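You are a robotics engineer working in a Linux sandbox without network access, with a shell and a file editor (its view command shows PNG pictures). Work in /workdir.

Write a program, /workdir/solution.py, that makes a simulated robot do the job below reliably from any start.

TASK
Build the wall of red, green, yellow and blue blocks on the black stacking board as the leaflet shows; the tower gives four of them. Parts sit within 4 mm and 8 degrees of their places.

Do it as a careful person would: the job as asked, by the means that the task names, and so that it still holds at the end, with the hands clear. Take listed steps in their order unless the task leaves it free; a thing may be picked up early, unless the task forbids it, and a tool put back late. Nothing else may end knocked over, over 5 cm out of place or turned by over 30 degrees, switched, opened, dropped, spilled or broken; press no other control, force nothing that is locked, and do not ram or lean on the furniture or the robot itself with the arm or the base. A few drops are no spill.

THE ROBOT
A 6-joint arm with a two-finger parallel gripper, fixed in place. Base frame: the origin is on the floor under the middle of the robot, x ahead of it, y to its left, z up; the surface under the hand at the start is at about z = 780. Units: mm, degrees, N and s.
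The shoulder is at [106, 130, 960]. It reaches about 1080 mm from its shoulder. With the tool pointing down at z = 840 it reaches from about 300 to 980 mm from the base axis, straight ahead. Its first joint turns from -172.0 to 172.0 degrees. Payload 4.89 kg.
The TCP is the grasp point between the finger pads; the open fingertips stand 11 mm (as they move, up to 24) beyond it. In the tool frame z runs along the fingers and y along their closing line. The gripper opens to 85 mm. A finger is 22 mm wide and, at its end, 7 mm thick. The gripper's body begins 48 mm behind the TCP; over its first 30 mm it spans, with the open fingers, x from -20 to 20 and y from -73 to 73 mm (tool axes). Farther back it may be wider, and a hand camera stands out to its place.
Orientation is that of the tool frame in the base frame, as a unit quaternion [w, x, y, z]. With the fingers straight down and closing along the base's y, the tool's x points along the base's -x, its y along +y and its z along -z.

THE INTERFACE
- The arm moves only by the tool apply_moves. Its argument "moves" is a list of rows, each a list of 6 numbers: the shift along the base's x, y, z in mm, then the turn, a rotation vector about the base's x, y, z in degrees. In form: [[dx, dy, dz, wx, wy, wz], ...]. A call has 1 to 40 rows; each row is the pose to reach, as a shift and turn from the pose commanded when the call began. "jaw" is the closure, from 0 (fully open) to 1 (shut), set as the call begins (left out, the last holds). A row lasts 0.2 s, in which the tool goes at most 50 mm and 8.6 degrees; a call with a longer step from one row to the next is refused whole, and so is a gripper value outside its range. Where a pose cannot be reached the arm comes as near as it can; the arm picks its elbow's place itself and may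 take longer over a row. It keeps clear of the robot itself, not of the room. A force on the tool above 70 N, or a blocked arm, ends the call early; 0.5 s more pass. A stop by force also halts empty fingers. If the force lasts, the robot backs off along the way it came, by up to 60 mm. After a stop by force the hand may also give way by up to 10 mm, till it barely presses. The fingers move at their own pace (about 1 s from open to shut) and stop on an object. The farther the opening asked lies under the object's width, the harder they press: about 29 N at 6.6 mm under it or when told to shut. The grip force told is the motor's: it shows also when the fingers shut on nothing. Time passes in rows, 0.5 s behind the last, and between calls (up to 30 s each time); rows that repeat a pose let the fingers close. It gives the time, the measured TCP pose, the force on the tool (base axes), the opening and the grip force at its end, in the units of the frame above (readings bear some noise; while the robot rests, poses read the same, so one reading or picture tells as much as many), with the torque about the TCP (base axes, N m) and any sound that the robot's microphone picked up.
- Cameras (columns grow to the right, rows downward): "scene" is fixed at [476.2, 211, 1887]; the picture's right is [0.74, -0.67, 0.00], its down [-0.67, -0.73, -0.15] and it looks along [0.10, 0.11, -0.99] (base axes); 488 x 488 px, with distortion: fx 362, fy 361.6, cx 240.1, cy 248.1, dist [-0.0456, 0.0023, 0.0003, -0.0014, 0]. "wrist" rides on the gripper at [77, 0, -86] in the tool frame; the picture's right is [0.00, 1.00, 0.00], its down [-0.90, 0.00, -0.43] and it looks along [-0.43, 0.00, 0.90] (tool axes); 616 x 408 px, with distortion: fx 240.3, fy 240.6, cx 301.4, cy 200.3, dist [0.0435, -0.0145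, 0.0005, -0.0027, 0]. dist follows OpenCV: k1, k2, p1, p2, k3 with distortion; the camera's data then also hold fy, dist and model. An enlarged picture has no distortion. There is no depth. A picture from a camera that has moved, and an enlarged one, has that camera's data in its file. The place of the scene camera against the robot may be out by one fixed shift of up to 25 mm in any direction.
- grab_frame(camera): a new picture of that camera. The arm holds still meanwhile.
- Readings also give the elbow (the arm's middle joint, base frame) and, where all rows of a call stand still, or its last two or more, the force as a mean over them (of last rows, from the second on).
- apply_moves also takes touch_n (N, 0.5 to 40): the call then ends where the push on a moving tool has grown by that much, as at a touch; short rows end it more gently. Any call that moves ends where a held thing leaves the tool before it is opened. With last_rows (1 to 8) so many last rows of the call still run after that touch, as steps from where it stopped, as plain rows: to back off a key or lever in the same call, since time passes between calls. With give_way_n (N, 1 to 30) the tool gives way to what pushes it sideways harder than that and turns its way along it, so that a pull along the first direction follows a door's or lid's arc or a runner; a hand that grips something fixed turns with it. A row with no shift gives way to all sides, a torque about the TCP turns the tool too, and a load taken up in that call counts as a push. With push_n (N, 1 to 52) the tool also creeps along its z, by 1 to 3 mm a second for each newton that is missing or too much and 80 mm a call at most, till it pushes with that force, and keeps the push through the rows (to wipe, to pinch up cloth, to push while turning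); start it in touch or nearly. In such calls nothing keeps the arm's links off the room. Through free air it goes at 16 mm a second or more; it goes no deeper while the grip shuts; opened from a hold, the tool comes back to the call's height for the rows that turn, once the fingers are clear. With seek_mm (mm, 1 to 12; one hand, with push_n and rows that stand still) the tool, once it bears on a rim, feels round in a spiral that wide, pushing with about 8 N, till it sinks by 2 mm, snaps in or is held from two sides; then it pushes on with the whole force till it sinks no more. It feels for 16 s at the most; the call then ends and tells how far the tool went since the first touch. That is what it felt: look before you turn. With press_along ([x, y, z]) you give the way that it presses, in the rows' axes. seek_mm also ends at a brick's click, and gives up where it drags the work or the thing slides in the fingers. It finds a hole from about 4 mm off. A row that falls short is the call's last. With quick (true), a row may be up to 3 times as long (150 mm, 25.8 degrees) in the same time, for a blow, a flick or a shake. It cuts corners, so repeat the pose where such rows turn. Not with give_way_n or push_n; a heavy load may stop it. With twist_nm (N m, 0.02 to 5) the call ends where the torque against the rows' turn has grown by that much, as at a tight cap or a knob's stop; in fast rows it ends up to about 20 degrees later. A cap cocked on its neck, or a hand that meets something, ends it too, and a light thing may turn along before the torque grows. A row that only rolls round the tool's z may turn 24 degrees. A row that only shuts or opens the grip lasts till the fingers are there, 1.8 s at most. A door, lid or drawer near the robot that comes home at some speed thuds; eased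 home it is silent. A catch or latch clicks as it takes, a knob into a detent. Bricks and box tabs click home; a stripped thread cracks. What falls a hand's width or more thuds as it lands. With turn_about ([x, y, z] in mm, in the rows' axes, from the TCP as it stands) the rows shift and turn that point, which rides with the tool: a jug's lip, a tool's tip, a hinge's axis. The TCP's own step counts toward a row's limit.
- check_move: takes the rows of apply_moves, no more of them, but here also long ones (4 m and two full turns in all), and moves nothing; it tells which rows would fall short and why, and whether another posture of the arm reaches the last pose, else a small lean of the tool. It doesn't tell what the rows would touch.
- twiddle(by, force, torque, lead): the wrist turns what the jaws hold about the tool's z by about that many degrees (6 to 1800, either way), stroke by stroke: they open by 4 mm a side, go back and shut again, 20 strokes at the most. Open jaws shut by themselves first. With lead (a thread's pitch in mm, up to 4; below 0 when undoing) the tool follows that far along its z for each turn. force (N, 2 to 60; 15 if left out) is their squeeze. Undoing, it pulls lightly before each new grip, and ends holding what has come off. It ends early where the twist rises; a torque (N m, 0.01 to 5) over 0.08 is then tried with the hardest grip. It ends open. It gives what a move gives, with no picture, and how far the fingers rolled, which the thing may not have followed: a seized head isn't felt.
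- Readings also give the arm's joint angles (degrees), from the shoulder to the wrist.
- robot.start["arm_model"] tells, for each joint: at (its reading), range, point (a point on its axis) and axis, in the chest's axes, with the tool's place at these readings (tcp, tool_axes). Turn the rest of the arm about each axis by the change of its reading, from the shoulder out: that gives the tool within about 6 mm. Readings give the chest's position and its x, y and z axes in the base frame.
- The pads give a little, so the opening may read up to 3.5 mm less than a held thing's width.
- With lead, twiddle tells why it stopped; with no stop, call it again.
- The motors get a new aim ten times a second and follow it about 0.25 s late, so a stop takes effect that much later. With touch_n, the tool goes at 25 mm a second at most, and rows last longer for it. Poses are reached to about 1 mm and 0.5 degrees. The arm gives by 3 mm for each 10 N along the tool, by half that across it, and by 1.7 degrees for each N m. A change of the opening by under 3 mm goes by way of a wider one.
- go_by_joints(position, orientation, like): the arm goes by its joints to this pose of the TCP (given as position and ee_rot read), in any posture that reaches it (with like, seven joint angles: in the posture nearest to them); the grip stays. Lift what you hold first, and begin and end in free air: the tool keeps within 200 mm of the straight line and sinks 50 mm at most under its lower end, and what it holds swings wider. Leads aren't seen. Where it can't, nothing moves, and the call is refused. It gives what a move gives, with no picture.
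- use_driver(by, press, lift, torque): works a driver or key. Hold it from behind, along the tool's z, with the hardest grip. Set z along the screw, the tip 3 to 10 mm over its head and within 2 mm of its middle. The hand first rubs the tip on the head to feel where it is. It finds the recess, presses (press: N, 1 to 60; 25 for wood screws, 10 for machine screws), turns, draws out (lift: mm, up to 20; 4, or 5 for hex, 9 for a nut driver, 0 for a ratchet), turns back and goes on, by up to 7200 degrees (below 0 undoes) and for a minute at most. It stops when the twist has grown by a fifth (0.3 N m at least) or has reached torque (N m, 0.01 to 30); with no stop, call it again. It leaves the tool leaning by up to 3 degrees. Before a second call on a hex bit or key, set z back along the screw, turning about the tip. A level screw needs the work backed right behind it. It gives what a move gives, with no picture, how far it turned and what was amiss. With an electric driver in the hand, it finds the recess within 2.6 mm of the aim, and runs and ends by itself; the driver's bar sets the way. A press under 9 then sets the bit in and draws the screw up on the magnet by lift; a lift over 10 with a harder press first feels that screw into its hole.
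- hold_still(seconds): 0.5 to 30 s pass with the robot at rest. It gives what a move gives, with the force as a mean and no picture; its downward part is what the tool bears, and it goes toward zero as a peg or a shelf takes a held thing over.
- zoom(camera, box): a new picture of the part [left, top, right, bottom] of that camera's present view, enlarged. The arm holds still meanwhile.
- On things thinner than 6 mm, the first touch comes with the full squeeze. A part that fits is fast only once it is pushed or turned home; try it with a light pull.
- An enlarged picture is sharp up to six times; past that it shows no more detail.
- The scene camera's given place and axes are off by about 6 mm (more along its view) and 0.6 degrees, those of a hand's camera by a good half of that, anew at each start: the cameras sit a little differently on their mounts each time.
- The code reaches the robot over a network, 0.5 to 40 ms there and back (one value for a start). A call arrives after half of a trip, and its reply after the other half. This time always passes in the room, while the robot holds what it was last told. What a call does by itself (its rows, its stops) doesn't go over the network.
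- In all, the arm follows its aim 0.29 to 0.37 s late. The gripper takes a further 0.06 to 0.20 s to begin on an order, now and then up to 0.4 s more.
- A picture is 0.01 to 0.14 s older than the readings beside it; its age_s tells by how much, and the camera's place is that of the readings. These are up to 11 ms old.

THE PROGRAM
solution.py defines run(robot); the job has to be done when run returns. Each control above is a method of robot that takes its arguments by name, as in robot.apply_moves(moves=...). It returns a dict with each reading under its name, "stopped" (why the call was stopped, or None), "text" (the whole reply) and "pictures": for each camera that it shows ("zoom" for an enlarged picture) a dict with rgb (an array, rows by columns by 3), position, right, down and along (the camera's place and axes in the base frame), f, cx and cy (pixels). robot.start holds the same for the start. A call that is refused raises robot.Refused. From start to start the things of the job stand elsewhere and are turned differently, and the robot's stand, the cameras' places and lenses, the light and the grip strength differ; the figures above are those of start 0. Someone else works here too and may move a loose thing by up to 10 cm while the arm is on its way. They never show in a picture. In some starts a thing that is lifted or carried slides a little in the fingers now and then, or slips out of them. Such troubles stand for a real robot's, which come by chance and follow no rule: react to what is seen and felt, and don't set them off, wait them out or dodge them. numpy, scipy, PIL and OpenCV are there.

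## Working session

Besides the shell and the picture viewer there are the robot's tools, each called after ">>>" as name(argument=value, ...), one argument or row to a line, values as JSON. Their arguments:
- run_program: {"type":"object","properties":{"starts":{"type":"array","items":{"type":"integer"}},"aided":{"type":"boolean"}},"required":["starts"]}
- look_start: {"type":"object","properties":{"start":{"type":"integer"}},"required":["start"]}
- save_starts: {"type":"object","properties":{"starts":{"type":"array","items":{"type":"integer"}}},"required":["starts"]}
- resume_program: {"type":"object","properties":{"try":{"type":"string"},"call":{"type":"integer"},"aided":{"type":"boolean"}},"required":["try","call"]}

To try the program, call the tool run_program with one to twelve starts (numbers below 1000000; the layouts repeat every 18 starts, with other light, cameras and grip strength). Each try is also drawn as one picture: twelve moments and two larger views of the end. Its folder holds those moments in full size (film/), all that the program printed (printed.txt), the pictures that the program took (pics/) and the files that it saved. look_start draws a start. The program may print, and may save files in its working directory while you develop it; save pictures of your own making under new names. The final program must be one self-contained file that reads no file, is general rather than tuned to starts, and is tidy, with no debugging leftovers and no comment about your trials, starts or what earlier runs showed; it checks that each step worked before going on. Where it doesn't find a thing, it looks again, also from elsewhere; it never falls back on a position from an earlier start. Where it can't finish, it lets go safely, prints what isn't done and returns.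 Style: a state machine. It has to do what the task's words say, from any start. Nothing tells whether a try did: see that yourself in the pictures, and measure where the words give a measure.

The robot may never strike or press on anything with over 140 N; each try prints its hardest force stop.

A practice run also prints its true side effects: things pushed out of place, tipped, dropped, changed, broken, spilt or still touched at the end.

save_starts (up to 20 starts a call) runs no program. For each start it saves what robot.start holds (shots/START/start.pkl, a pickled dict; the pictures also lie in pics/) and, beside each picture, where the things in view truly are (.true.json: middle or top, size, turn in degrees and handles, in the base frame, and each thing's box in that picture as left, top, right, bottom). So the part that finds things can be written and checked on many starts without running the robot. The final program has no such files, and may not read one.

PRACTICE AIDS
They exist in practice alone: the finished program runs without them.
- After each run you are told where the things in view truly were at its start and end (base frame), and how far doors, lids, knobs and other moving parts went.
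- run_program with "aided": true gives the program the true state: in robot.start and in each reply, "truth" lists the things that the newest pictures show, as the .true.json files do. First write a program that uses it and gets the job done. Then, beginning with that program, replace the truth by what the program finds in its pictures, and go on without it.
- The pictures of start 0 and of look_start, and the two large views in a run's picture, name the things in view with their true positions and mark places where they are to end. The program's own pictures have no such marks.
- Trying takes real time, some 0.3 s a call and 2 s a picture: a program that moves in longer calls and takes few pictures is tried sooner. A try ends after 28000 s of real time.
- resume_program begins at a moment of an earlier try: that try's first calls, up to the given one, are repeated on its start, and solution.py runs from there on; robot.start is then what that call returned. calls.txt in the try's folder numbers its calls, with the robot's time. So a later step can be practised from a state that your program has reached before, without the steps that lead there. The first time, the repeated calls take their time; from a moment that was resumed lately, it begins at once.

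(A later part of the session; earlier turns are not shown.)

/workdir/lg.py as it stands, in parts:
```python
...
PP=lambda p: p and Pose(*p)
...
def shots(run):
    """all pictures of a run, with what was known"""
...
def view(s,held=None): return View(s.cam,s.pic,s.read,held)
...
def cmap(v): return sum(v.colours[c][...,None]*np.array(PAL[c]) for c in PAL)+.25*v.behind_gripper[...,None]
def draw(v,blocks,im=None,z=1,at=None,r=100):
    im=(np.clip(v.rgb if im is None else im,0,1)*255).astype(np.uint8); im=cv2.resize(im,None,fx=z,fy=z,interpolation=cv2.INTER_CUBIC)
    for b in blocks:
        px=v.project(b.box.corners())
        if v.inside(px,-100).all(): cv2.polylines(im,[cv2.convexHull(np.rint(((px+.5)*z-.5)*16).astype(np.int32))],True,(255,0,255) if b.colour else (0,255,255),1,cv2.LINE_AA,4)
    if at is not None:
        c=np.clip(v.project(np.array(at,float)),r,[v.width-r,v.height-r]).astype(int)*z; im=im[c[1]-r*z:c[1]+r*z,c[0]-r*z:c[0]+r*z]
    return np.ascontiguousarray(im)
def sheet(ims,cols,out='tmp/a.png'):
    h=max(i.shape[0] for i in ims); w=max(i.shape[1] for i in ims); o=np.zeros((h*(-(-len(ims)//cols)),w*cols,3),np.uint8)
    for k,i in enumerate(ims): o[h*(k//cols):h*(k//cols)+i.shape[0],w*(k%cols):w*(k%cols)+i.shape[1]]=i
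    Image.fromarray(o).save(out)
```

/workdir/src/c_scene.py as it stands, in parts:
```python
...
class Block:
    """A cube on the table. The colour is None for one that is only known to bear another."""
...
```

```bash
cd /workdir && cat src/e_job.py; cat src/z_dev.py
```

```text
# ---------------------------------------------------------------------------- the job

class State(Enum):
    SURVEY = auto()
    CALIBRATE = auto()
    TAKE_STOCK = auto()
    CHOOSE = auto()
    APPROACH = auto()
    GRIP = auto()
    CARRY = auto()
    SET_DOWN = auto()
    RELEASE = auto()
    INSPECT = auto()
    RECOVER = auto()
    END = auto()


class Job:
    """The state machine: each state is the method of its name, and returns the next state."""
    # Viewpoints over the table: azimuth from the middle of the work, radius, height and lean.
    VIEWPOINTS = ((-20, 560, 1230, 0), (-20, 720, 1170, -10), (10, 720, 1170, -10), (36, 720, 1170, -10), (20, 560, 1230, 0))
    MOST_STEPS, MOST_VAIN_SURVEYS, MOST_TRIES = 400, 4, 4

    def __init__(self, robot):
        self.robot = robot
        self.arm, self.scene = Arm(robot), Scene()
        self.planner = Planner(self.arm, self.scene)
        overview = robot.start["pictures"]["scene"]
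        place, along = np.array(overview["position"]), np.array(overview["along"])
        self.middle = self.arm.azimuth(place + along * (TABLE_Z - place[2]) / along[2])
        self.views = []         # those of the last survey
        self.vain_surveys = 0   # surveys since a block was last gripped
        self.failed = []        # the tool's poses of grips that didn't work
        self.inspected = False  # whether the wall has been looked over since it last changed
        self.block = None       # the block being fetched,
        self.slot = None        # its place in the wall (None to put it aside),
        self.tool = None        # the tool's pose to grip it or set it down,
        self.held = None        # and its pose in the tool's axes while it is held

    def run(self):
        state = State.SURVEY
        for _ in range(self.MOST_STEPS):
            try:
                state = getattr(self, state.name.lower())()
            except (Interrupted, self.robot.Refused) as trouble:
                print(f"{state.name.lower()} was cut short: {trouble}")
                state = State.RECOVER
            if state is State.END:
                break
        self.finish()

    # ---- what is known

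    def wall(self):
        """The blocks that sit in their slots, on others that do too."""
        built = {}
        for slot in SLOTS if self.scene.board else ():
            place = self.scene.slot_pose(slot)
            if all(other in built for other in SLOTS if other.row == slot.row - 1 and abs(other.x - slot.x) < CUBE):
                for block in self.scene.blocks:
                    tolerance = 2.5 if self.scene.uncovered(block) else 3.5
                    if (block.colour == slot.colour and np.linalg.norm(block.pose.p - place.p) < tolerance
                            and abs(wrap(block.pose.yaw - place.yaw, 90)) < 2 * tolerance):
                        built[slot] = block
        return built

    def strays(self):
        """The blocks on the board that aren't part of the wall."""
        built = self.wall().values()
        return [block for block in self.scene.blocks if block not in built and self.scene.on_board(block.pose.p)]

    def open_slots(self):
        """The empty slots of the lowest row that isn't complete."""
        built = self.wall()
        empty = [slot for slot in SLOTS if slot not in built]
        return [slot for slot in empty if slot.row == empty[0].row]

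    def slot_for(self, block):
        """Where a block can go now, or None."""
        if any(stray is not block for stray in self.strays()):
            return None
        return next((slot for slot in self.open_slots() if slot.colour == block.colour), None)

    def tries(self, block):
        return [tool for tool in self.failed if apart(tool.p, block.pose.p) < 30]

    def best_grip(self, block):
        """The best grip that is left to try on a block, or None."""
        tries = self.tries(block)

        def cost(grip):
            return (grip.cost + 2 * (angle_between(grip.tool, self.arm.aim) > 8)
                    + 25 * sum(angle_between(grip.tool, tool) < 35 for tool in tries))

        return min(self.planner.grips(block), key=cost, default=None) if len(tries) < self.MOST_TRIES else None

    def candidates(self):
        """The blocks worth fetching next, in groups by urgency."""
        scene, built = self.scene, self.wall().values()
        if strays := self.strays():
            return [[block for block in strays if scene.uncovered(block)]]
        colours = {slot.colour for slot in self.open_slots()}
        spare = [block for block in scene.blocks if block not in built]
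        wanted = [block for block in spare if block.colour in colours or not block.colour and scene.level(block) > 0]
        covers = [block for block in spare if block.colour in WALL_COLOURS
                  and any(apart(block.pose.p, low.pose.p) < CUBE and block.pose.p[2] > low.pose.p[2] + 20 for low in wanted)]
        return [[block for block in group if scene.uncovered(block)] for group in (wanted, covers)]

    def check_board(self, views):
        """Make sure that the board is where it was, or find it anew; returns whether it was found."""
        scene = self.scene
        for search in (False, True):
            pose = find_board(views, scene.board.p, 130) if search else scene.board
            if pose:
                pose = Pose((*pose.p[:2], scene.board.p[2]), pose.R)
                fit = fit_edges(views, board_edges, pose, (5, 5, 0, 0, 0, 2), 5, [block.box for block in scene.blocks])
                if fit.samples < 30 and not search:
                    return True
                if fit.quality > 0.65:
                    if apart(fit.pose.p, scene.board.p) > 2 or angle_between(fit.pose, scene.board) > 1.5:
                        scene.board = fit.pose
                    return True
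        return False

    def measure_held(self, picture):
        """Measure how the block sits in the fingers; returns the view, or None if the block can't be made out."""
        view, best = View(self.arm.camera, picture, self.arm.reading), None
        for x, z, pitch in itertools.product((0, -7, 7), (0, -7, 7), (0, -20, 20)):
            guess = view.tool @ self.held.nudged(np.array([x, 0, z, 0, pitch, 0]))
            fit = fit_edges([view], cube_edges(self.block.colour), guess, (3, 1, 3, 0, 6, 0), 5, held=True)
            best = max(best or fit, fit, key=lambda fit: fit.quality)
            if best.quality > 0.8:
                break
        if best.quality < 0.55:
            return None
        self.held = view.tool.inverse() @ best.pose
        return View(self.arm.camera, picture, self.arm.reading, self.held)

    def destination(self):
        return self.scene.slot_pose(self.slot) if self.slot else self.planner.free_spot()

    def go(self, tool):
        self.arm.move(*self.planner.route(tool, self.held))

    def withdraw(self):
        """Go straight up, out from between the things."""
        gate = self.arm.aim.shifted(Planner.GATE * UP)
        self.arm.move(gate, self.planner.hover_over(self.arm.aim))

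    def across_board(self):
        """The yaw that has the camera on the robot's side of the board."""
        azimuth = self.arm.azimuth(self.scene.board.p)
        return azimuth + wrap(self.scene.board.yaw + 90 - azimuth, 180)

    # ---- the states

    def survey(self):
        """Look over the whole table, from other places each time that it was in vain."""
        arm, scene = self.arm, self.scene
        if self.vain_surveys == self.MOST_VAIN_SURVEYS:
            return State.END
        swing, inward = ((0, 0), (-12, 60), (14, 130), (-4, 200))[self.vain_surveys]
        self.vain_surveys += 1
        arm.set_opening(85)
        shots = []
        for offset, radius, z, lean in self.VIEWPOINTS:
            azimuth = self.middle + offset * (1 + inward / 200) + swing
            self.go(tool_pose(arm.around(azimuth, radius - inward, z), azimuth, lean))
            shots.append((arm.picture(), arm.reading))
        if scene.board is None:
            arm.camera.balance([picture for picture, _ in shots])
        self.views = [View(arm.camera, *shot) for shot in shots]
        scene.leaflet = scene.leaflet or find_leaflet(self.views, arm.around(self.middle, 800, 0), self.middle - 90)
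        if scene.board and self.check_board(self.views):
            return State.TAKE_STOCK
        scene.board = find_board(self.views, arm.around(self.middle, 600, 0), 420)
        return State.CALIBRATE if scene.board else State.SURVEY

    def calibrate(self):
        """See the board from three sides, which tells both its pose and how the camera truly sits on the hand."""
        scene, across, views = self.scene, self.across_board(), []
        azimuth = self.arm.azimuth(scene.board.p)
        along = azimuth + wrap(scene.board.yaw - azimuth, 180)
        for height, yaw, lean in ((200, across, 20), (180, across, 0), (165, along, 0)):
            self.go(self.planner.raised_clear(tool_pose(scene.board.p + height * UP, yaw, lean)))
            views.append(self.arm.look())
        rough = find_board(views[:1], scene.board.p, 120)
        fit = rough and fit_edges(views, board_edges, rough, (20, 20, 0, 0, 0, 5), 10,
                                  [block.box for block in scene.blocks], mount_freedom=(4, 4, 4, 0.5, 0.5, 0.5))
        if not fit or fit.quality < 0.7:
            scene.board = None
            return State.SURVEY
        scene.board, self.arm.camera.mount = fit.pose, fit.mount
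        self.views += views
        return State.TAKE_STOCK

    def take_stock(self):
        scene = self.scene
        scene.tray = find_tray(self.views, self.arm.around(self.middle, 600, 0), 450) or scene.tray
        scene.update(self.views, scene.board.p, np.inf)
        self.failed = []
        return State.CHOOSE

    def choose(self):
        """Pick the next block: strays off the board first, then the highest that the lowest open row needs."""
        if not self.inspected and (self.strays() or not self.open_slots()):
            return State.INSPECT
        if not self.open_slots() and not self.strays():
            return State.END
        for group in self.candidates():
            for block in sorted(group, key=lambda block: (len(self.tries(block)), -self.scene.level(block),
                                                          block.measured_in is None, apart(block.pose.p, (0, 0)))):
                if self.best_grip(block):
                    self.block = block
                    return State.APPROACH
        return State.SURVEY

    def approach(self):
        """Hover over the block and measure it from there."""
        arm, scene, block = self.arm, self.scene, self.block
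        grip = self.best_grip(block)
        self.go(grip.hover)
        if abs(arm.opening - Planner.OPENING) > 2:
            arm.set_opening(Planner.OPENING)
        view = arm.look()
        if scene.tray and apart(scene.tray.p, block.pose.p) < 130:
            scene.tray = find_tray([view], scene.tray.p, 110) or scene.tray
        scene.update([view], block.pose.p, 160)
        if block in scene.blocks and not block.colour:
            scene.blocks.remove(block)
        if not any(block in group for group in self.candidates()):
            return State.CHOOSE
        final = self.best_grip(block)
        if block.measured_in is not view or not final:
            self.failed.append(grip.tool)
            return State.CHOOSE
        if angle_between(final.hover, arm.aim) > 12 or np.linalg.norm(final.hover.p - arm.aim.p) > 15:
            return State.APPROACH
        self.tool = final.tool
        return State.GRIP

    def grip(self):
        """Feel down round the block, close the fingers and lift it."""
        arm, block = self.arm, self.block
        arm.move(self.tool.shifted((Planner.GATE + 4) * UP))
        touched = arm.feel(self.tool, 3.0, 4.0)
        if not touched:
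            arm.set_opening(0)
        if abs(arm.opening - CUBE) > 4:
            print(f"the grip on the {block.colour} block failed")
            self.failed.append(self.tool)
            arm.set_opening(Planner.OPENING)
            self.withdraw()
            return State.CHOOSE
        yaw = Pose(self.tool.p, self.tool.R @ POINTING_DOWN).yaw
        self.held = Pose(arm.pose.local(block.pose.p) * (1, 0, 1), self.tool.R.T @ turn(0, 0, yaw))
        self.scene.blocks.remove(block)
        self.vain_surveys = 0
        self.withdraw()
        self.slot = self.slot_for(block)
        return State.CARRY

    def carry(self):
        """Bring the block over its place, and check from there how it is held and that the place is ready."""
        place = self.destination()
        self.tool = self.planner.setting(place, self.held)
        if self.tool is None:
            return self.put_aside()
        self.go(self.planner.hover_over(self.tool))
        view = self.measure_held(self.arm.picture())
        if not self.slot:
            return State.SET_DOWN
        if not view or not self.check_board([view]):
            return self.put_aside()
        self.scene.update([view], place.p, 160)
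        self.slot = self.slot_for(self.block)
        return State.SET_DOWN if np.linalg.norm(self.destination().p - place.p) < 10 else State.CARRY

    def put_aside(self):
        """Give up the slot, so that the block is set on the table and gripped anew."""
        state = State.CARRY if self.slot else State.END
        self.slot = None
        return state

    def set_down(self):
        """Lower the block till it is borne at its place."""
        arm, place = self.arm, self.destination()
        in_pocket = self.slot and self.slot.row == 0
        lift = (POCKET_DEPTH * bool(in_pocket) + 5) * UP
        for attempt in range(4):
            if attempt == 0:
                arm.move((self.planner.setting(place, self.held) or self.tool).shifted(lift + 10 * UP))
            self.measure_held(arm.close_up(Box(arm.pose @ self.held, CUBE + 16)))
            tool = self.planner.setting(place, self.held)
            if tool is None:
                break
            arm.move(tool.shifted(lift))
            touched = arm.feel(tool.shifted(-8 * UP), 1.0, 3.0)
            if in_pocket and (arm.pose @ self.held).p[2] > place.p[2] + 3:
                arm.feel(arm.aim.shifted(-10 * UP), 1.0, 10.0)
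            if in_pocket and (arm.pose @ self.held).p[2] > place.p[2] + 3:
                arm.seek(3, 8)
            if abs(arm.opening - CUBE) > 4:
                return State.RECOVER
            now = (arm.pose @ self.held).p
            if touched and (not self.slot or now[2] < place.p[2] + 3 and (in_pocket or apart(now, place.p) < 1.5)):
                return State.RELEASE
            arm.move(arm.aim.shifted(lift))
        self.withdraw()
        return self.put_aside()

    def release(self):
        """Let go, rise and see where the block has ended."""
        arm, scene = self.arm, self.scene
        block = Block(self.block.colour, level_pose((*(arm.pose @ self.held).p[:2], self.destination().p[2]),
                                                    (arm.pose @ self.held).yaw))
        self.held, self.inspected = None, False
        arm.set_opening(Planner.OPENING)
        self.withdraw()
        scene.add(block)
        scene.update([arm.look()], block.pose.p, 160)
        print(f"{block.colour} block set {'in the wall' if self.slot else 'aside'}; {len(self.wall())} in place")
        return State.CHOOSE

    def inspect(self):
        """Look the wall over from the front."""
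        scene, yaw = self.scene, self.across_board()
        self.go(self.planner.raised_clear(tool_pose(scene.board.p + turn(0, 0, yaw) @ (-50, 0, 170), yaw, -20)))
        view = self.arm.look()
        if not self.check_board([view]):
            return State.SURVEY
        scene.update([view], scene.board.p, 200)
        self.inspected = True
        return State.CHOOSE

    def recover(self):
        """After a stop: get clear, then carry on with the block, or find out where things are now."""
        if self.held and abs(self.arm.opening - CUBE) > 4:
            print(f"the {self.block.colour} block slipped out")
            self.held, self.inspected = None, False
        if self.arm.aim.p[2] < Planner.TRAVEL_Z + Planner.HOVER:
            self.withdraw()
        return State.CARRY if self.held else State.SURVEY

    def finish(self):
        """Put down what is held, take the hand away and tell how the job stands."""
        arm = self.arm
        try:
            if self.held:
                spot = self.planner.free_spot() @ self.held.inverse()
                self.go(spot.shifted(Planner.GATE * UP))
                arm.feel(spot.shifted(-15 * UP), 2.0, 3.0)
                arm.set_opening(Planner.OPENING)
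                self.held = None
                self.withdraw()
            self.go(tool_pose(arm.around(self.middle, 480, TABLE_Z + 350), self.middle))
        except (Interrupted, self.robot.Refused) as trouble:
            print(f"the hand could not be taken away: {trouble}")
        built = self.wall()
        missing = [f"{slot.colour} in row {slot.row + 1}" for slot in SLOTS if slot not in built]
        print("not done, still missing: " + ", ".join(missing) if missing else "the wall is built")


def run(robot):
    Job(robot).run()
import pickle, time, traceback, io, zlib
from PIL import Image
np.set_printoptions(precision=1, suppress=True, linewidth=200)


class Spy:
    def __init__(self, robot):
        self._r, self.start, self.Refused = robot, robot.start, robot.Refused
        self.log, self.truth, self.n = [], robot.start.get("truth"), 0
        self.trace = open("trace.txt", "w")

    def note(self, *a):
        print(*a, file=self.trace, flush=True)

    def __getattr__(self, name):
        def call(**kw):
            r = getattr(self._r, name)(**kw)
            self.n += 1
            self.truth = r.get("truth", self.truth)
            e = dict(r)
            if e.get("pictures"):
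                e["pictures"] = {k: dict(v, rgb=cv2.imencode(".png", v["rgb"])[1]) for k, v in e["pictures"].items()}
            self.log.append((name, kw, e, dict(self.info())))
            if name == "apply_moves":
                opts = {k: v for k, v in kw.items() if k != "moves"}
                if opts or r["stopped"]:
                    self.note("   #%d" % self.n, opts, np.array(r["position"]), "F", np.array(r["contact_force"]), "w", r["gripper_width"], (r["stopped"] or "")[:70])
            else:
                self.note("   #%d pic %d" % (self.n, sum(e[0] != "apply_moves" for e in self.log)))
            return r
        return call


def run(robot):
    spy = Spy(robot)
    job = Job(spy)
    now = [None]
    P = lambda p: p and (p.p, p.R)
    spy.info = lambda: dict(state=now[0], held=P(job.held), board=P(job.scene.board), mount=P(job.arm.camera.mount), tray=P(job.scene.tray), leaflet=P(job.scene.leaflet),
                            colour=job.block and job.block.colour, target=job.block and P(job.block.pose), slot=job.slot and tuple(job.slot), blocks=[(b.colour, P(b.pose), b.measured_from) for b in job.scene.blocks])

    def true_of(b):
        T = [t for t in spy.truth or [] if "wooden block" in t["name"]]
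        if not T:
            return ""
        t = min(T, key=lambda t: np.linalg.norm(b.pose.p - t["centre"]))
        return "[err %s %.1f %s]" % (b.pose.p - t["centre"], wrap(b.pose.yaw - (t.get("yaw") or 0), 90), t["name"][:3])

    def wrapped(name):
        f = getattr(job, name)
        def g():
            t0 = time.process_time(); now[0] = name
            spy.note(name.upper(), "t=%.0f" % job.arm.reading["time"])
            r = f()
            sc = job.scene
            if name == "calibrate" and sc.board:
                d = job.arm.camera.given_mount.inverse() @ job.arm.camera.mount
                spy.note("   board", sc.board.p, "%.1f" % sc.board.yaw, "mount", d.p, rotation_vector(d.R))
            if name == "take_stock":
                for b in sc.blocks:
                    spy.note("   ", b.colour, b.pose.p, "%.0f" % b.pose.yaw, "m%.0f" % b.measured_from, true_of(b))
            if name in ("choose", "approach") and job.block:
                b = job.block
                spy.note("   ", b.colour, b.pose.p, "%.0f" % b.pose.yaw, "m%.0f" % b.measured_from, true_of(b) if name == "approach" else "")
            if name in ("grip", "carry", "set_down") and job.held:
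                spy.note("    held", job.held.p, rotation_vector(POINTING_DOWN @ job.held.R), job.slot, true_of(Block(None, job.arm.pose @ job.held)) if name != "grip" else "")
            if name == "set_down" and job.held:
                spy.note("    off", job.destination().local((job.arm.pose @ job.held).p))
            if name in ("release", "inspect") and sc.board:
                for b in sc.blocks:
                    if sc.on_board(b.pose.p):
                        s = min(SLOTS, key=lambda s: np.linalg.norm(sc.slot_pose(s).p - b.pose.p))
                        spy.note("   ", b.colour, s.row, sc.slot_pose(s).local(b.pose.p), "%.1f" % wrap(b.pose.yaw - sc.board.yaw, 90), "m%.0f" % b.measured_from, true_of(b))
            spy.note("    -> %s cpu %.1f" % (r.name, time.process_time() - t0))
            return r
        return g

    for state in State:
        if state is not State.END:
            setattr(job, state.name.lower(), wrapped(state.name.lower()))
    try:
        job.run()
    except Exception:
        traceback.print_exc()
        spy.note(traceback.format_exc())
    pickle.dump((robot.start, spy.log), open("log.pkl", "wb"))
```

```bash
cd /workdir && cat lg.py t9.py t10.py; ls runs runs/009_start*; ls -la runs/009_start*/log.pkl
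```

```text
import pickle,glob,sys,time
import numpy as np,cv2
from PIL import Image
import solution
from solution import *
np.set_printoptions(precision=1, suppress=True, linewidth=200)
PP=lambda p: p and Pose(*p)
class Shot: pass
def shots(run):
    """all pictures of a run, with what was known"""
    start,log=pickle.load(open(f'runs/{run}/log.pkl','rb')); out=[]; read=start; truth=start.get('truth',[])
    cam=Camera(start); known={}
    for i,(name,kw,r,info) in enumerate(log):
        if name=='apply_moves': read=r; continue
        s=Shot(); pic=dict(next(iter(r['pictures'].values()))); pic['rgb']=cv2.imdecode(pic['rgb'],1)
        s.pic,s.read,s.info,s.call,s.n,s.truth,s.cam,s.zoom=pic,read,info,i+1,len(out)+1,r.get('truth',[]),cam,name=='zoom'
        s.state=info['state']; s.next=log[min(i+1,len(log)-1)][3]; out.append(s)
    cam.balance([s.pic for s in out[:5]]); cam.mount=PP(log[-1][3]['mount'])
    return out
def view(s,held=None): return View(s.cam,s.pic,s.read,held)
def scene(s):
    sc=Scene(); sc.board,sc.tray,sc.leaflet=(PP(s.info[k]) for k in ('board','tray','leaflet'))
    for c,p,m in s.info['blocks']:
        b=Block(c,PP(p)); b.measured_from=m; sc.blocks.append(b)
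    return sc
def tpose(t,dz=.5): return level_pose(np.array(t['centre'])+[0,0,dz],t.get('yaw') or 0)
def tblocks(s): return [Block(t['name'].split()[0],tpose(t)) for t in s.truth if 'wooden block' in t['name']]
def tboard(s): return next((tpose(t,9) for t in s.truth if t['name']=='stacking board'),None)
PAL={'red':(1,0,0),'orange':(1,.5,0),'yellow':(1,1,0),'green':(0,1,0),'blue':(0,0,1)}
def cmap(v): return sum(v.colours[c][...,None]*np.array(PAL[c]) for c in PAL)+.25*v.behind_gripper[...,None]
def draw(v,blocks,im=None,z=1,at=None,r=100):
    im=(np.clip(v.rgb if im is None else im,0,1)*255).astype(np.uint8); im=cv2.resize(im,None,fx=z,fy=z,interpolation=cv2.INTER_CUBIC)
    for b in blocks:
        px=v.project(b.box.corners())
        if v.inside(px,-100).all(): cv2.polylines(im,[cv2.convexHull(np.rint(((px+.5)*z-.5)*16).astype(np.int32))],True,(255,0,255) if b.colour else (0,255,255),1,cv2.LINE_AA,4)
    if at is not None:
        c=np.clip(v.project(np.array(at,float)),r,[v.width-r,v.height-r]).astype(int)*z; im=im[c[1]-r*z:c[1]+r*z,c[0]-r*z:c[0]+r*z]
    return np.ascontiguousarray(im)
def sheet(ims,cols,out='tmp/a.png'):
    h=max(i.shape[0] for i in ims); w=max(i.shape[1] for i in ims); o=np.zeros((h*(-(-len(ims)//cols)),w*cols,3),np.uint8)
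    for k,i in enumerate(ims): o[h*(k//cols):h*(k//cols)+i.shape[0],w*(k%cols):w*(k%cols)+i.shape[1]]=i
    Image.fromarray(o).save(out)
from lg import *
for run in sys.argv[1:]:
    S=shots(run); res={}
    for s in S:
        if s.state in('carry','release','inspect') and tboard(s) and not s.zoom:
            tb=tboard(s); v=view(s,PP(s.next['held']) if s.state=='carry' else None)
            if np.linalg.norm(v.pose.p-tb.p)>330: continue
            f=fit_edges([v],board_edges,tb,(5,5,0,0,0,2),5,[b.box for b in tblocks(s)])
            res.setdefault('board '+s.state,[]).append([*tb.local(f.pose.p)[:2],wrap(f.pose.yaw-tb.yaw),f.quality,f.samples])
            res.setdefault('stored board',[]).append([*tb.local(PP(s.next['board']).p)[:2],wrap(PP(s.next['board']).yaw-tb.yaw),0,0])
            sc=scene(s); sc.blocks=tblocks(s)
            for b in sc.blocks:
                if sc.on_board(b.pose.p) and b.pose.p[2]<890 and (s.state!='carry' or np.linalg.norm(b.pose.p-v.tool.p)>45):
                    t=b.pose; f=fit_edges([v],cube_edges(b.colour),t,(6,6,0,0,0,10),6,sc.obstacles(b))
                    if f.samples>=30: res.setdefault('block %s %s'%(s.state,'top' if sc.uncovered(b) else 'cov'),[]).append([*((f.pose.p-t.p)@tb.R)[:2],wrap(f.pose.yaw-t.yaw),f.quality,f.samples])
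    print(run)
    for k,r in sorted(res.items()):
        r=np.array(r); print('  %-18s n=%3d mean'%(k,len(r)),r[:,:3].mean(0),'sd',r[:,:3].std(0),'max',abs(r[:,:3]).max(0),'q %.2f min %.2f'%(r[:,3].mean(),r[:,3].min()),'n %d'%r[:,4].mean())
from lg import *
ims=[]
for run in sys.argv[1:]:
    S=shots(run); n=0; seen=set()
    for s in S:
        if s.state in('carry','release','inspect') and tboard(s) and not s.zoom:
            v=view(s,PP(s.next['held']) if s.state=='carry' else None)
            sc=scene(s); sc.blocks=tblocks(s)
            for b in sc.blocks:
                if sc.on_board(b.pose.p) and b.pose.p[2]<890 and (s.state!='carry' or np.linalg.norm(b.pose.p-v.tool.p)>45) and np.linalg.norm(v.pose.p-b.pose.p)<300:
                    t=b.pose; f=fit_edges([v],cube_edges(b.colour),t,(6,6,0,0,0,10),6,sc.obstacles(b))
                    key=(s.state,b.colour,t.p[2])
                    if f.samples>=30 and (f.quality<.55 or apart(f.pose.p,t.p)>2.6) and key not in seen and n<4:
                        seen.add(key); n+=1
                        a=draw(v,[Block(b.colour,f.pose)],z=3,at=t.p,r=50); cv2.putText(a,'%s %d %s %s q%.2f e%.1f'%(run[9:],s.n,s.state[:3],b.colour[:3],f.quality,apart(f.pose.p,t.p)),(2,14),0,.5,(255,255,255))
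                        ims+=[a,draw(v,[],cmap(v),z=3,at=t.p,r=50)]
sheet(ims,6)
runs:
002_start1
003_start0
003_start15
003_start8
004_start10
005_start10
006_start0
006_start1
006_start2
006_start3
006_start4
006_start5
006_start6
006_start7
006_start8
007_start10
007_start11
007_start12
007_start13
007_start14
007_start15
007_start16
007_start17
007_start9
008_start0
009_start12
009_start2
009_start3
009_start8

runs/009_start12:
calls.txt
film
film.png
log.pkl
pics
printed.txt
solution.py
trace.txt

runs/009_start2:
calls.txt
film
film.png
log.pkl
pics
printed.txt
solution.py
trace.txt

runs/009_start3:
calls.txt
film
film.png
log.pkl
pics
printed.txt
solution.py
trace.txt

runs/009_start8:
calls.txt
film
film.png
log.pkl
pics
printed.txt
solution.py
trace.txt
-rw-r--r-- 1 agent agent 24213182 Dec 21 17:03 runs/009_start12/log.pkl
-rw-r--r-- 1 agent agent 76862704 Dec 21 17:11 runs/009_start2/log.pkl
-rw-r--r-- 1 agent agent 83216961 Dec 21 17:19 runs/009_start3/log.pkl
-rw-r--r-- 1 agent agent 22975374 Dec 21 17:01 runs/009_start8/log.pkl
```

```bash
cd /workdir && grep -v '^   #' runs/009_start2/trace.txt | grep -v -- '->' | head -70 | cut -c1-170
```

```text
SURVEY t=0
CALIBRATE t=17
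   board [525.4 384.1 798. ] -128.6 mount [ 0.7  0.4 -6.2] [-0.2  0.3 -0.2]
TAKE_STOCK t=32
    blue [371.  403.3 797.5] 77 m290 [err [-0.   0.3  0.5] 0.1 blu]
    blue [441.8 732.1 937.5] 16 m331 [err [-1.2  1.1  0.5] -0.8 blu]
    red [441.8 732.1 902.5] 16 minf [err [-1.2  1.1  0.5] 4.2 red]
    red [441.8 732.1 867.5] 16 minf [err [-0.2  1.1  0.5] 6.2 red]
    red [441.8 732.1 832.5] 16 minf [err [-1.2  0.1  0.5] 3.2 red]
    None [441.8 732.1 797.5] 16 minf [err [-1.2  0.1  0.5] 7.2 pla]
    green [349.4 612.7 797.5] 29 m349 [err [-0.6 -0.3  0.5] -0.1 gre]
    green [390.  678.9 797.5] -1 m378 [err [-1.  -0.1  0.5] 1.1 gre]
    yellow [748.4  26.2 802.5] 63 m477 [err [0.4 0.2 0.5] -1.2 yel]
    yellow [565.  174.1 797.5] 15 m309 [err [1.  0.1 0.5] 1.9 yel]
    orange [688.6  62.9 802.5] 53 m420 [err [ 0.6 -0.1  0.5] 0.2 ora]
    white [683.1 179.4 797.5] 66 minf [err [-34.9  60.4  -4.5] 1.0 whi]
    white [721.3 118.7 802.5] 60 minf [err [ 3.3 -0.3  0.5] -5.0 whi]
CHOOSE t=32
    blue [441.8 732.1 937.5] 16 m331 
APPROACH t=32
    blue [441.8 732.1 937.5] 16 m331 [err [-1.2  1.1  0.5] -0.8 blu]
CHOOSE t=45
    blue [371.  403.3 797.5] 77 m290 
APPROACH t=45
    blue [371.  403.3 797.5] 77 m290 [err [-0.   0.3  0.5] 0.1 blu]
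CHOOSE t=49
    yellow [565.  174.1 797.5] 15 m309 
APPROACH t=49
    yellow [565.2 174.3 797.5] 12 m215 [err [1.2 0.3 0.5] -0.6 yel]
GRIP t=53
    held [-0.   0.  16.7] [0. 0. 0.] Slot(row=0, x=-25.2, colour='yellow') 
CARRY t=62
    held [ 0.5  0.  19.1] [ 0.  -1.8  0. ] Slot(row=0, x=-25.2, colour='yellow') [err [ 0.1  0.9 -1.9] 0.4 yel]
SET_DOWN t=64
    held [ 0.2  0.1 17.2] [ 0.  -1.5  0. ] Slot(row=0, x=-25.2, colour='yellow') [err [ 0.5  0.7 -0.6] 0.3 yel]
    off [-0.2  0.3 -0.1]
RELEASE t=73
    yellow 0 [-0.2  0.3  0. ] -0.0 minf [err [0.5 0.7 0.5] 0.3 yel]
CHOOSE t=76
    green [349.4 612.7 797.5] 29 m349 
APPROACH t=76
    green [350.4 612.9 797.5] 28 m213 [err [ 0.4 -0.1  0.5] -0.7 gre]
GRIP t=79
    held [-0.3  0.  16.6] [0. 0. 0.] Slot(row=0, x=-75.6, colour='green') 
CARRY t=88
    held [-1.1  0.  17.5] [ 0.  -2.2  0. ] Slot(row=0, x=-75.6, colour='green') [err [ 0.2  0.7 -0.5] 0.1 gre]
SET_DOWN t=91
    held [-1.1  0.  17.1] [ 0.  -1.4  0. ] Slot(row=0, x=-75.6, colour='green') [err [ 0.9  1.  -0.7] 0.4 gre]
    off [-0.8 -0.4 -0.2]
RELEASE t=99
    yellow 0 [0.4 0.2 0. ] -0.2 m201 [err [0.1 0.3 0.5] 0.2 yel]
    green 0 [-0.8 -0.4  0. ] 0.1 minf [err [0.9 1.  0.5] 0.4 gre]
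CHOOSE t=102
    blue [372.1 409.  797.5] 78 minf 
APPROACH t=102
    blue [372.1 409.  797.5] 78 minf [err [1.1 6.  0.5] 1.0 blu]
CHOOSE t=105
    blue [371.9 408.7 797.5] 78 minf 
APPROACH t=105
    blue [371.9 408.7 797.5] 78 minf [err [0.9 5.7 0.5] 1.0 blu]
CHOOSE t=107
    blue [441.8 732.1 937.5] 16 m331 
APPROACH t=107
    blue [442.6 731.8 937.5] 17 m212 [err [-0.4  0.8  0.5] -0.5 blu]
GRIP t=111
    held [-0.1 -0.  16.5] [0. 0. 0.] Slot(row=0, x=25.2, colour='blue') 
CARRY t=120
    held [-2.2 -0.1 18.1] [ 0.  13.2 -0. ] Slot(row=0, x=25.2, colour='blue') [err [ 1.7  2.1 -1.7] -0.6 blu]
SET_DOWN t=123
    held [-2.9 -0.  18.8] [ 0.  7. -0.] Slot(row=0, x=25.2, colour='blue') [err [ 2.5  2.8 -2.3] 0.2 blu]
```

```bash
cd /workdir && for s in 2 3 8 12; do echo == $s; grep -E 'held|off ' runs/009_start$s/trace.txt | grep -B1 'off ' | grep -v '^--' | paste - - | sed 's/Slot(row=//; s/colour=//; s/  */ /g' | head -11 | cut -c1-190; grep -c seek_mm runs/009_start$s/trace.txt; grep -c "touch_n': 10" runs/009_start$s/trace.txt; done
```

```text
== 2
 held [ 0.2 0.1 17.2] [ 0. -1.5 0. ] 0, x=-25.2, 'yellow') [err [ 0.5 0.7 -0.6] 0.3 yel]	 off [-0.2 0.3 -0.1]
 held [-1.1 0. 17.1] [ 0. -1.4 0. ] 0, x=-75.6, 'green') [err [ 0.9 1. -0.7] 0.4 gre]	 off [-0.8 -0.4 -0.2]
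 held [-2.9 -0. 18.8] [ 0. 7. -0.] 0, x=25.2, 'blue') [err [ 2.5 2.8 -2.3] 0.2 blu]	 off [-0.8 0.3 0.2]
 held [-0.2 0. 17.3] [-0. -1.1 0. ] 0, x=75.6, 'red') [err [ 0.6 0.4 -0.8] 0.3 red]	 off [-0.5 0.1 -0.3]
 held [-0.9 -0. 30.3] [0. 0.1 0. ] 1, x=50.4, 'yellow') [err [ 0.8 1.3 -1.5] -0.4 yel]	 off [-0.4 -0.5 -1. ]
 held [ 0.2 0.1 19.7] [0. 8. 0.] 1, x=0.0, 'green') [err [ 0.9 0.9 -0.7] 0.4 gre]	 off [-0.1 0.4 -0.2]
 held [-1.7 0.1 17.7] [-0. -1.4 0. ] 1, x=-50.4, 'red') [err [ 1. 1. -1.] 0.2 red]	 off [-0.5 -0.3 -0.5]
 held [-1.7 0.3 19. ] [ 0. 1.2 -0. ] None [err [ 2. 1.2 -1.7] 0.0 red]	 off [ 0.4 -0.1 -1.2]
 held [-1.6 0.3 18.1] [0. 0.7 0. ] None [err [ 1.3 1.2 -1.5] 0.1 red]	 off [ 0.7 -0.3 -1. ]
 held [-1.7 0.1 17.7] [-0. -0.3 0. ] 2, x=25.2, 'red') [err [ 1. 1.5 -1.4] 0.4 red]	 off [-0.3 0.1 -0.9]
 held [-2.1 0.2 18. ] [ 0. -1. 0.] None [err [ 0.9 0.2 -1.1] 0.0 red]	 off [ 0.2 -0.1 -0.6]
0
1
== 3
 held [ 0.1 0.6 20.4] [ 0. 19.8 0. ] 0, x=25.2, 'blue') [err [ 2. -0.5 0.2] 0.3 blu]	 off [ 1.6 0.9 -0.3]
 held [ 0. 0.5 18.8] [ 0. 4.6 -0. ] 0, x=75.6, 'red') [err [ 0.9 -0.2 -0.6] -0.5 red]	 off [ 1.3 -0.4 0.9]
 held [ 1. 0.6 19.7] [ 0. -1.8 0. ] 0, x=-75.6, 'green') [err [ 1.5 -0.1 -0.4] 0.4 gre]	 off [ 1.7 -0.7 0.1]
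 held [-1.4 0.6 16.6] [ 0. -0.3 -0. ] 0, x=-25.2, 'yellow') [err [2. 0.1 0.2] 0.4 yel]	 off [ 1.1 0.8 -0.3]
 held [-1.3 0.6 19.2] [-0. 9.5 -0. ] None [err [ 1.3 1.5 -0.7] -0.1 red]	 off [ 0.1 -1. -0.2]
 held [ 0.9 0.6 22.5] [ 0. 7. -0.] None [err [ 1. 0.6 -0.4] 0.2 red]	 off [ 0. -0.7 0.1]
 held [-0.9 0.6 17.3] [-0. -1.7 -0. ] 1, x=-50.4, 'red') [err [ 1. 0.6 -0.1] 0.4 red]	 off [-0.4 0.1 0.4]
 held [-0.8 0.6 19.4] [-0. 0.7 -0. ] None [err [ 1.8 1.4 -0.7] -0.3 yel]	 off [-0.2 -0.9 -0.2]
 held [ 0.3 0.7 16.8] [ 0. -0.5 0. ] 1, x=50.4, 'yellow') [err [ 1.1 0.3 -0.5] -0.5 yel]	 off [0.6 0.2 0. ]
 held [-0.7 0.6 16.7] [-0. -0.2 -0. ] None [err [ 1.1 1.2 -0.8] 0.0 yel]	 off [-0.2 1.1 -0.3]
 held [-5.7 0.7 26.7] [-0. 3.4 -0. ] 0, x=25.2, 'blue') [err [ 2.4 0.3 -1.6] 0.4 blu]	 off [1.1 0.5 2.9]
0
4
== 8
 held [ 1.1 -0.5 22.1] [-0. 13.4 -0. ] 0, x=25.2, 'blue') [err [ 1.9 -1.2 -2. ] -0.4 blu]	 off [ 4.3 0.2 -0.5]
 held [-1. -0.4 20.2] [-0. -3.2 -0. ] 0, x=75.6, 'red') [err [-0.7 -0. 0. ] 0.5 red]	 off [ 0.3 -0.4 1.5]
 held [-0.1 -0.4 17.5] [ 0. -0.8 -0. ] 0, x=-25.2, 'yellow') [err [-0.3 -0.4 0. ] 0.4 yel]	 off [ 0.9 0.1 -0.5]
 held [-0.6 -0.4 16.6] [ 0. -2.6 -0. ] 0, x=-75.6, 'green') [err [-0.2 -0.3 0.1] 0.4 gre]	 off [ 0.4 -0.3 0.6]
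 held [-0.2 -0.3 21. ] [ 0. -2. -0.] 1, x=-50.4, 'red') [err [-0.1 -0.7 -0.5] 0.2 red]	 off [ 0.5 -0.6 0. ]
 held [-0.2 -0.2 17.8] [ 0. -1.5 0. ] 1, x=0.0, 'green') [err [ 0. -0.3 -0.8] 0.4 gre]	 off [ 0.1 -0.1 -0.3]
 held [-1.5 -0.3 21.6] [-0. -0.3 -0. ] 1, x=50.4, 'yellow') [err [ 0.9 -0.3 -0.8] 0.3 yel]	 off [ 0.6 0.5 -0.3]
 held [-0.8 -0.3 18.3] [ 0. -2.7 0. ] 2, x=25.2, 'red') [err [ 0.6 0.1 -0.2] 0.3 red]	 off [0.2 0.6 0.3]
 held [-1.6 -0.5 24.8] [ 0. 4.9 -0. ] None [err [ 1.9 -0.2 -1.8] -0.5 blu]	 off [-0.2 -0.8 -0.3]
 held [-1.9 -0.3 22.9] [0. 1.5 0. ] 2, x=-25.2, 'blue') [err [ 2. -1.5 -0.5] 0.3 blu]	 off [-0.2 0.7 -1. ]
1
2
== 12
 held [-1.6 0.3 17.9] [0. 2.2 0. ] 0, x=25.2, 'blue') [err [ 1.1 -0.6 -0.9] 0.3 blu]	 off [ 0.4 0.4 -0.4]
 held [-0.2 0.4 16.4] [-0. -0.2 -0. ] 0, x=-25.2, 'yellow') [err [ 1.3 -0.6 -0.5] 0.2 yel]	 off [0.6 0.3 0. ]
 held [-0.7 0.3 18.8] [-0. -1.3 -0. ] 0, x=-75.6, 'green') [err [ 0.4 -0.4 -0.5] 0.5 gre]	 off [0.7 0.3 0. ]
 held [-2.6 0.2 18.9] [ 0. 3.5 -0. ] None [err [ 1.5 1.6 -1.7] -0.3 blu]	 off [-0.3 -0.4 -0.2]
 held [-0.6 0.3 16.8] [ 0. -0.4 -0. ] 0, x=75.6, 'red') [err [-0.7 0. 0.1] 0.2 red]	 off [-0.1 -0.3 0.6]
 held [-0.4 0.4 17.6] [ 0. -1.3 -0. ] 1, x=50.4, 'yellow') [err [ 0.5 -0.6 -0.4] 0.4 yel]	 off [ 0.2 -0.3 0.1]
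 held [ 2.6 0.3 23.1] [ 0. 19.4 -0. ] None [err [1.4 0.7 0. ] -0.1 gre]	 off [0.3 0.7 0.5]
 held [-1.8 0.2 17.2] [ 0. -2.1 -0. ] None [err [-0. 0.6 2.5] 0.4 yel]	 off [-0.9 0.1 3. ]
 held [-0.8 0.4 17.7] [ 0. -1.4 0. ] 1, x=50.4, 'yellow') [err [ 1. -0.1 -0.5] 0.4 yel]	 off [ 0.2 -1. -0. ]
 held [-0.8 0.4 20.5] [-0. -1.8 0. ] 1, x=0.0, 'green') [err [0.2 0.2 0.2] 0.4 gre]	 off [0.3 0.5 0.7]
 held [-0.1 0.4 21.4] [ 0. -1.1 0. ] 1, x=-50.4, 'red') [err [ 1.2 0.2 -0.4] 0.5 red]	 off [0.4 0.3 0.1]
0
2
```

```bash
cd /workdir && cat > t11.py <<'E'
from lg import *
ims=[]
for run in sys.argv[1:]:
    S=shots(run); n=0;m=0
    for s in S:
        if s.info['colour']=='blue' and s.state=='approach' and n<2:
            v=view(s); t=PP(s.info['target']); n+=1
            ims+=[draw(v,[],v.rgb**.7,z=3,at=t.p,r=50),draw(v,[],cmap(v),z=3,at=t.p,r=50)]
        if s.info['colour']=='blue' and s.zoom and m<1:
            v=view(s); m+=1; h=v.tool@PP(s.next['held'])
            ims+=[cv2.resize(draw(v,[Block('blue',h)],v.rgb**.7),(300,200)),cv2.resize(draw(v,[],cmap(v)),(300,200))]
sheet(ims,6)
E
python3 t11.py 009_start2 009_start3 009_start8 009_start12
```

```text
(no output)
```

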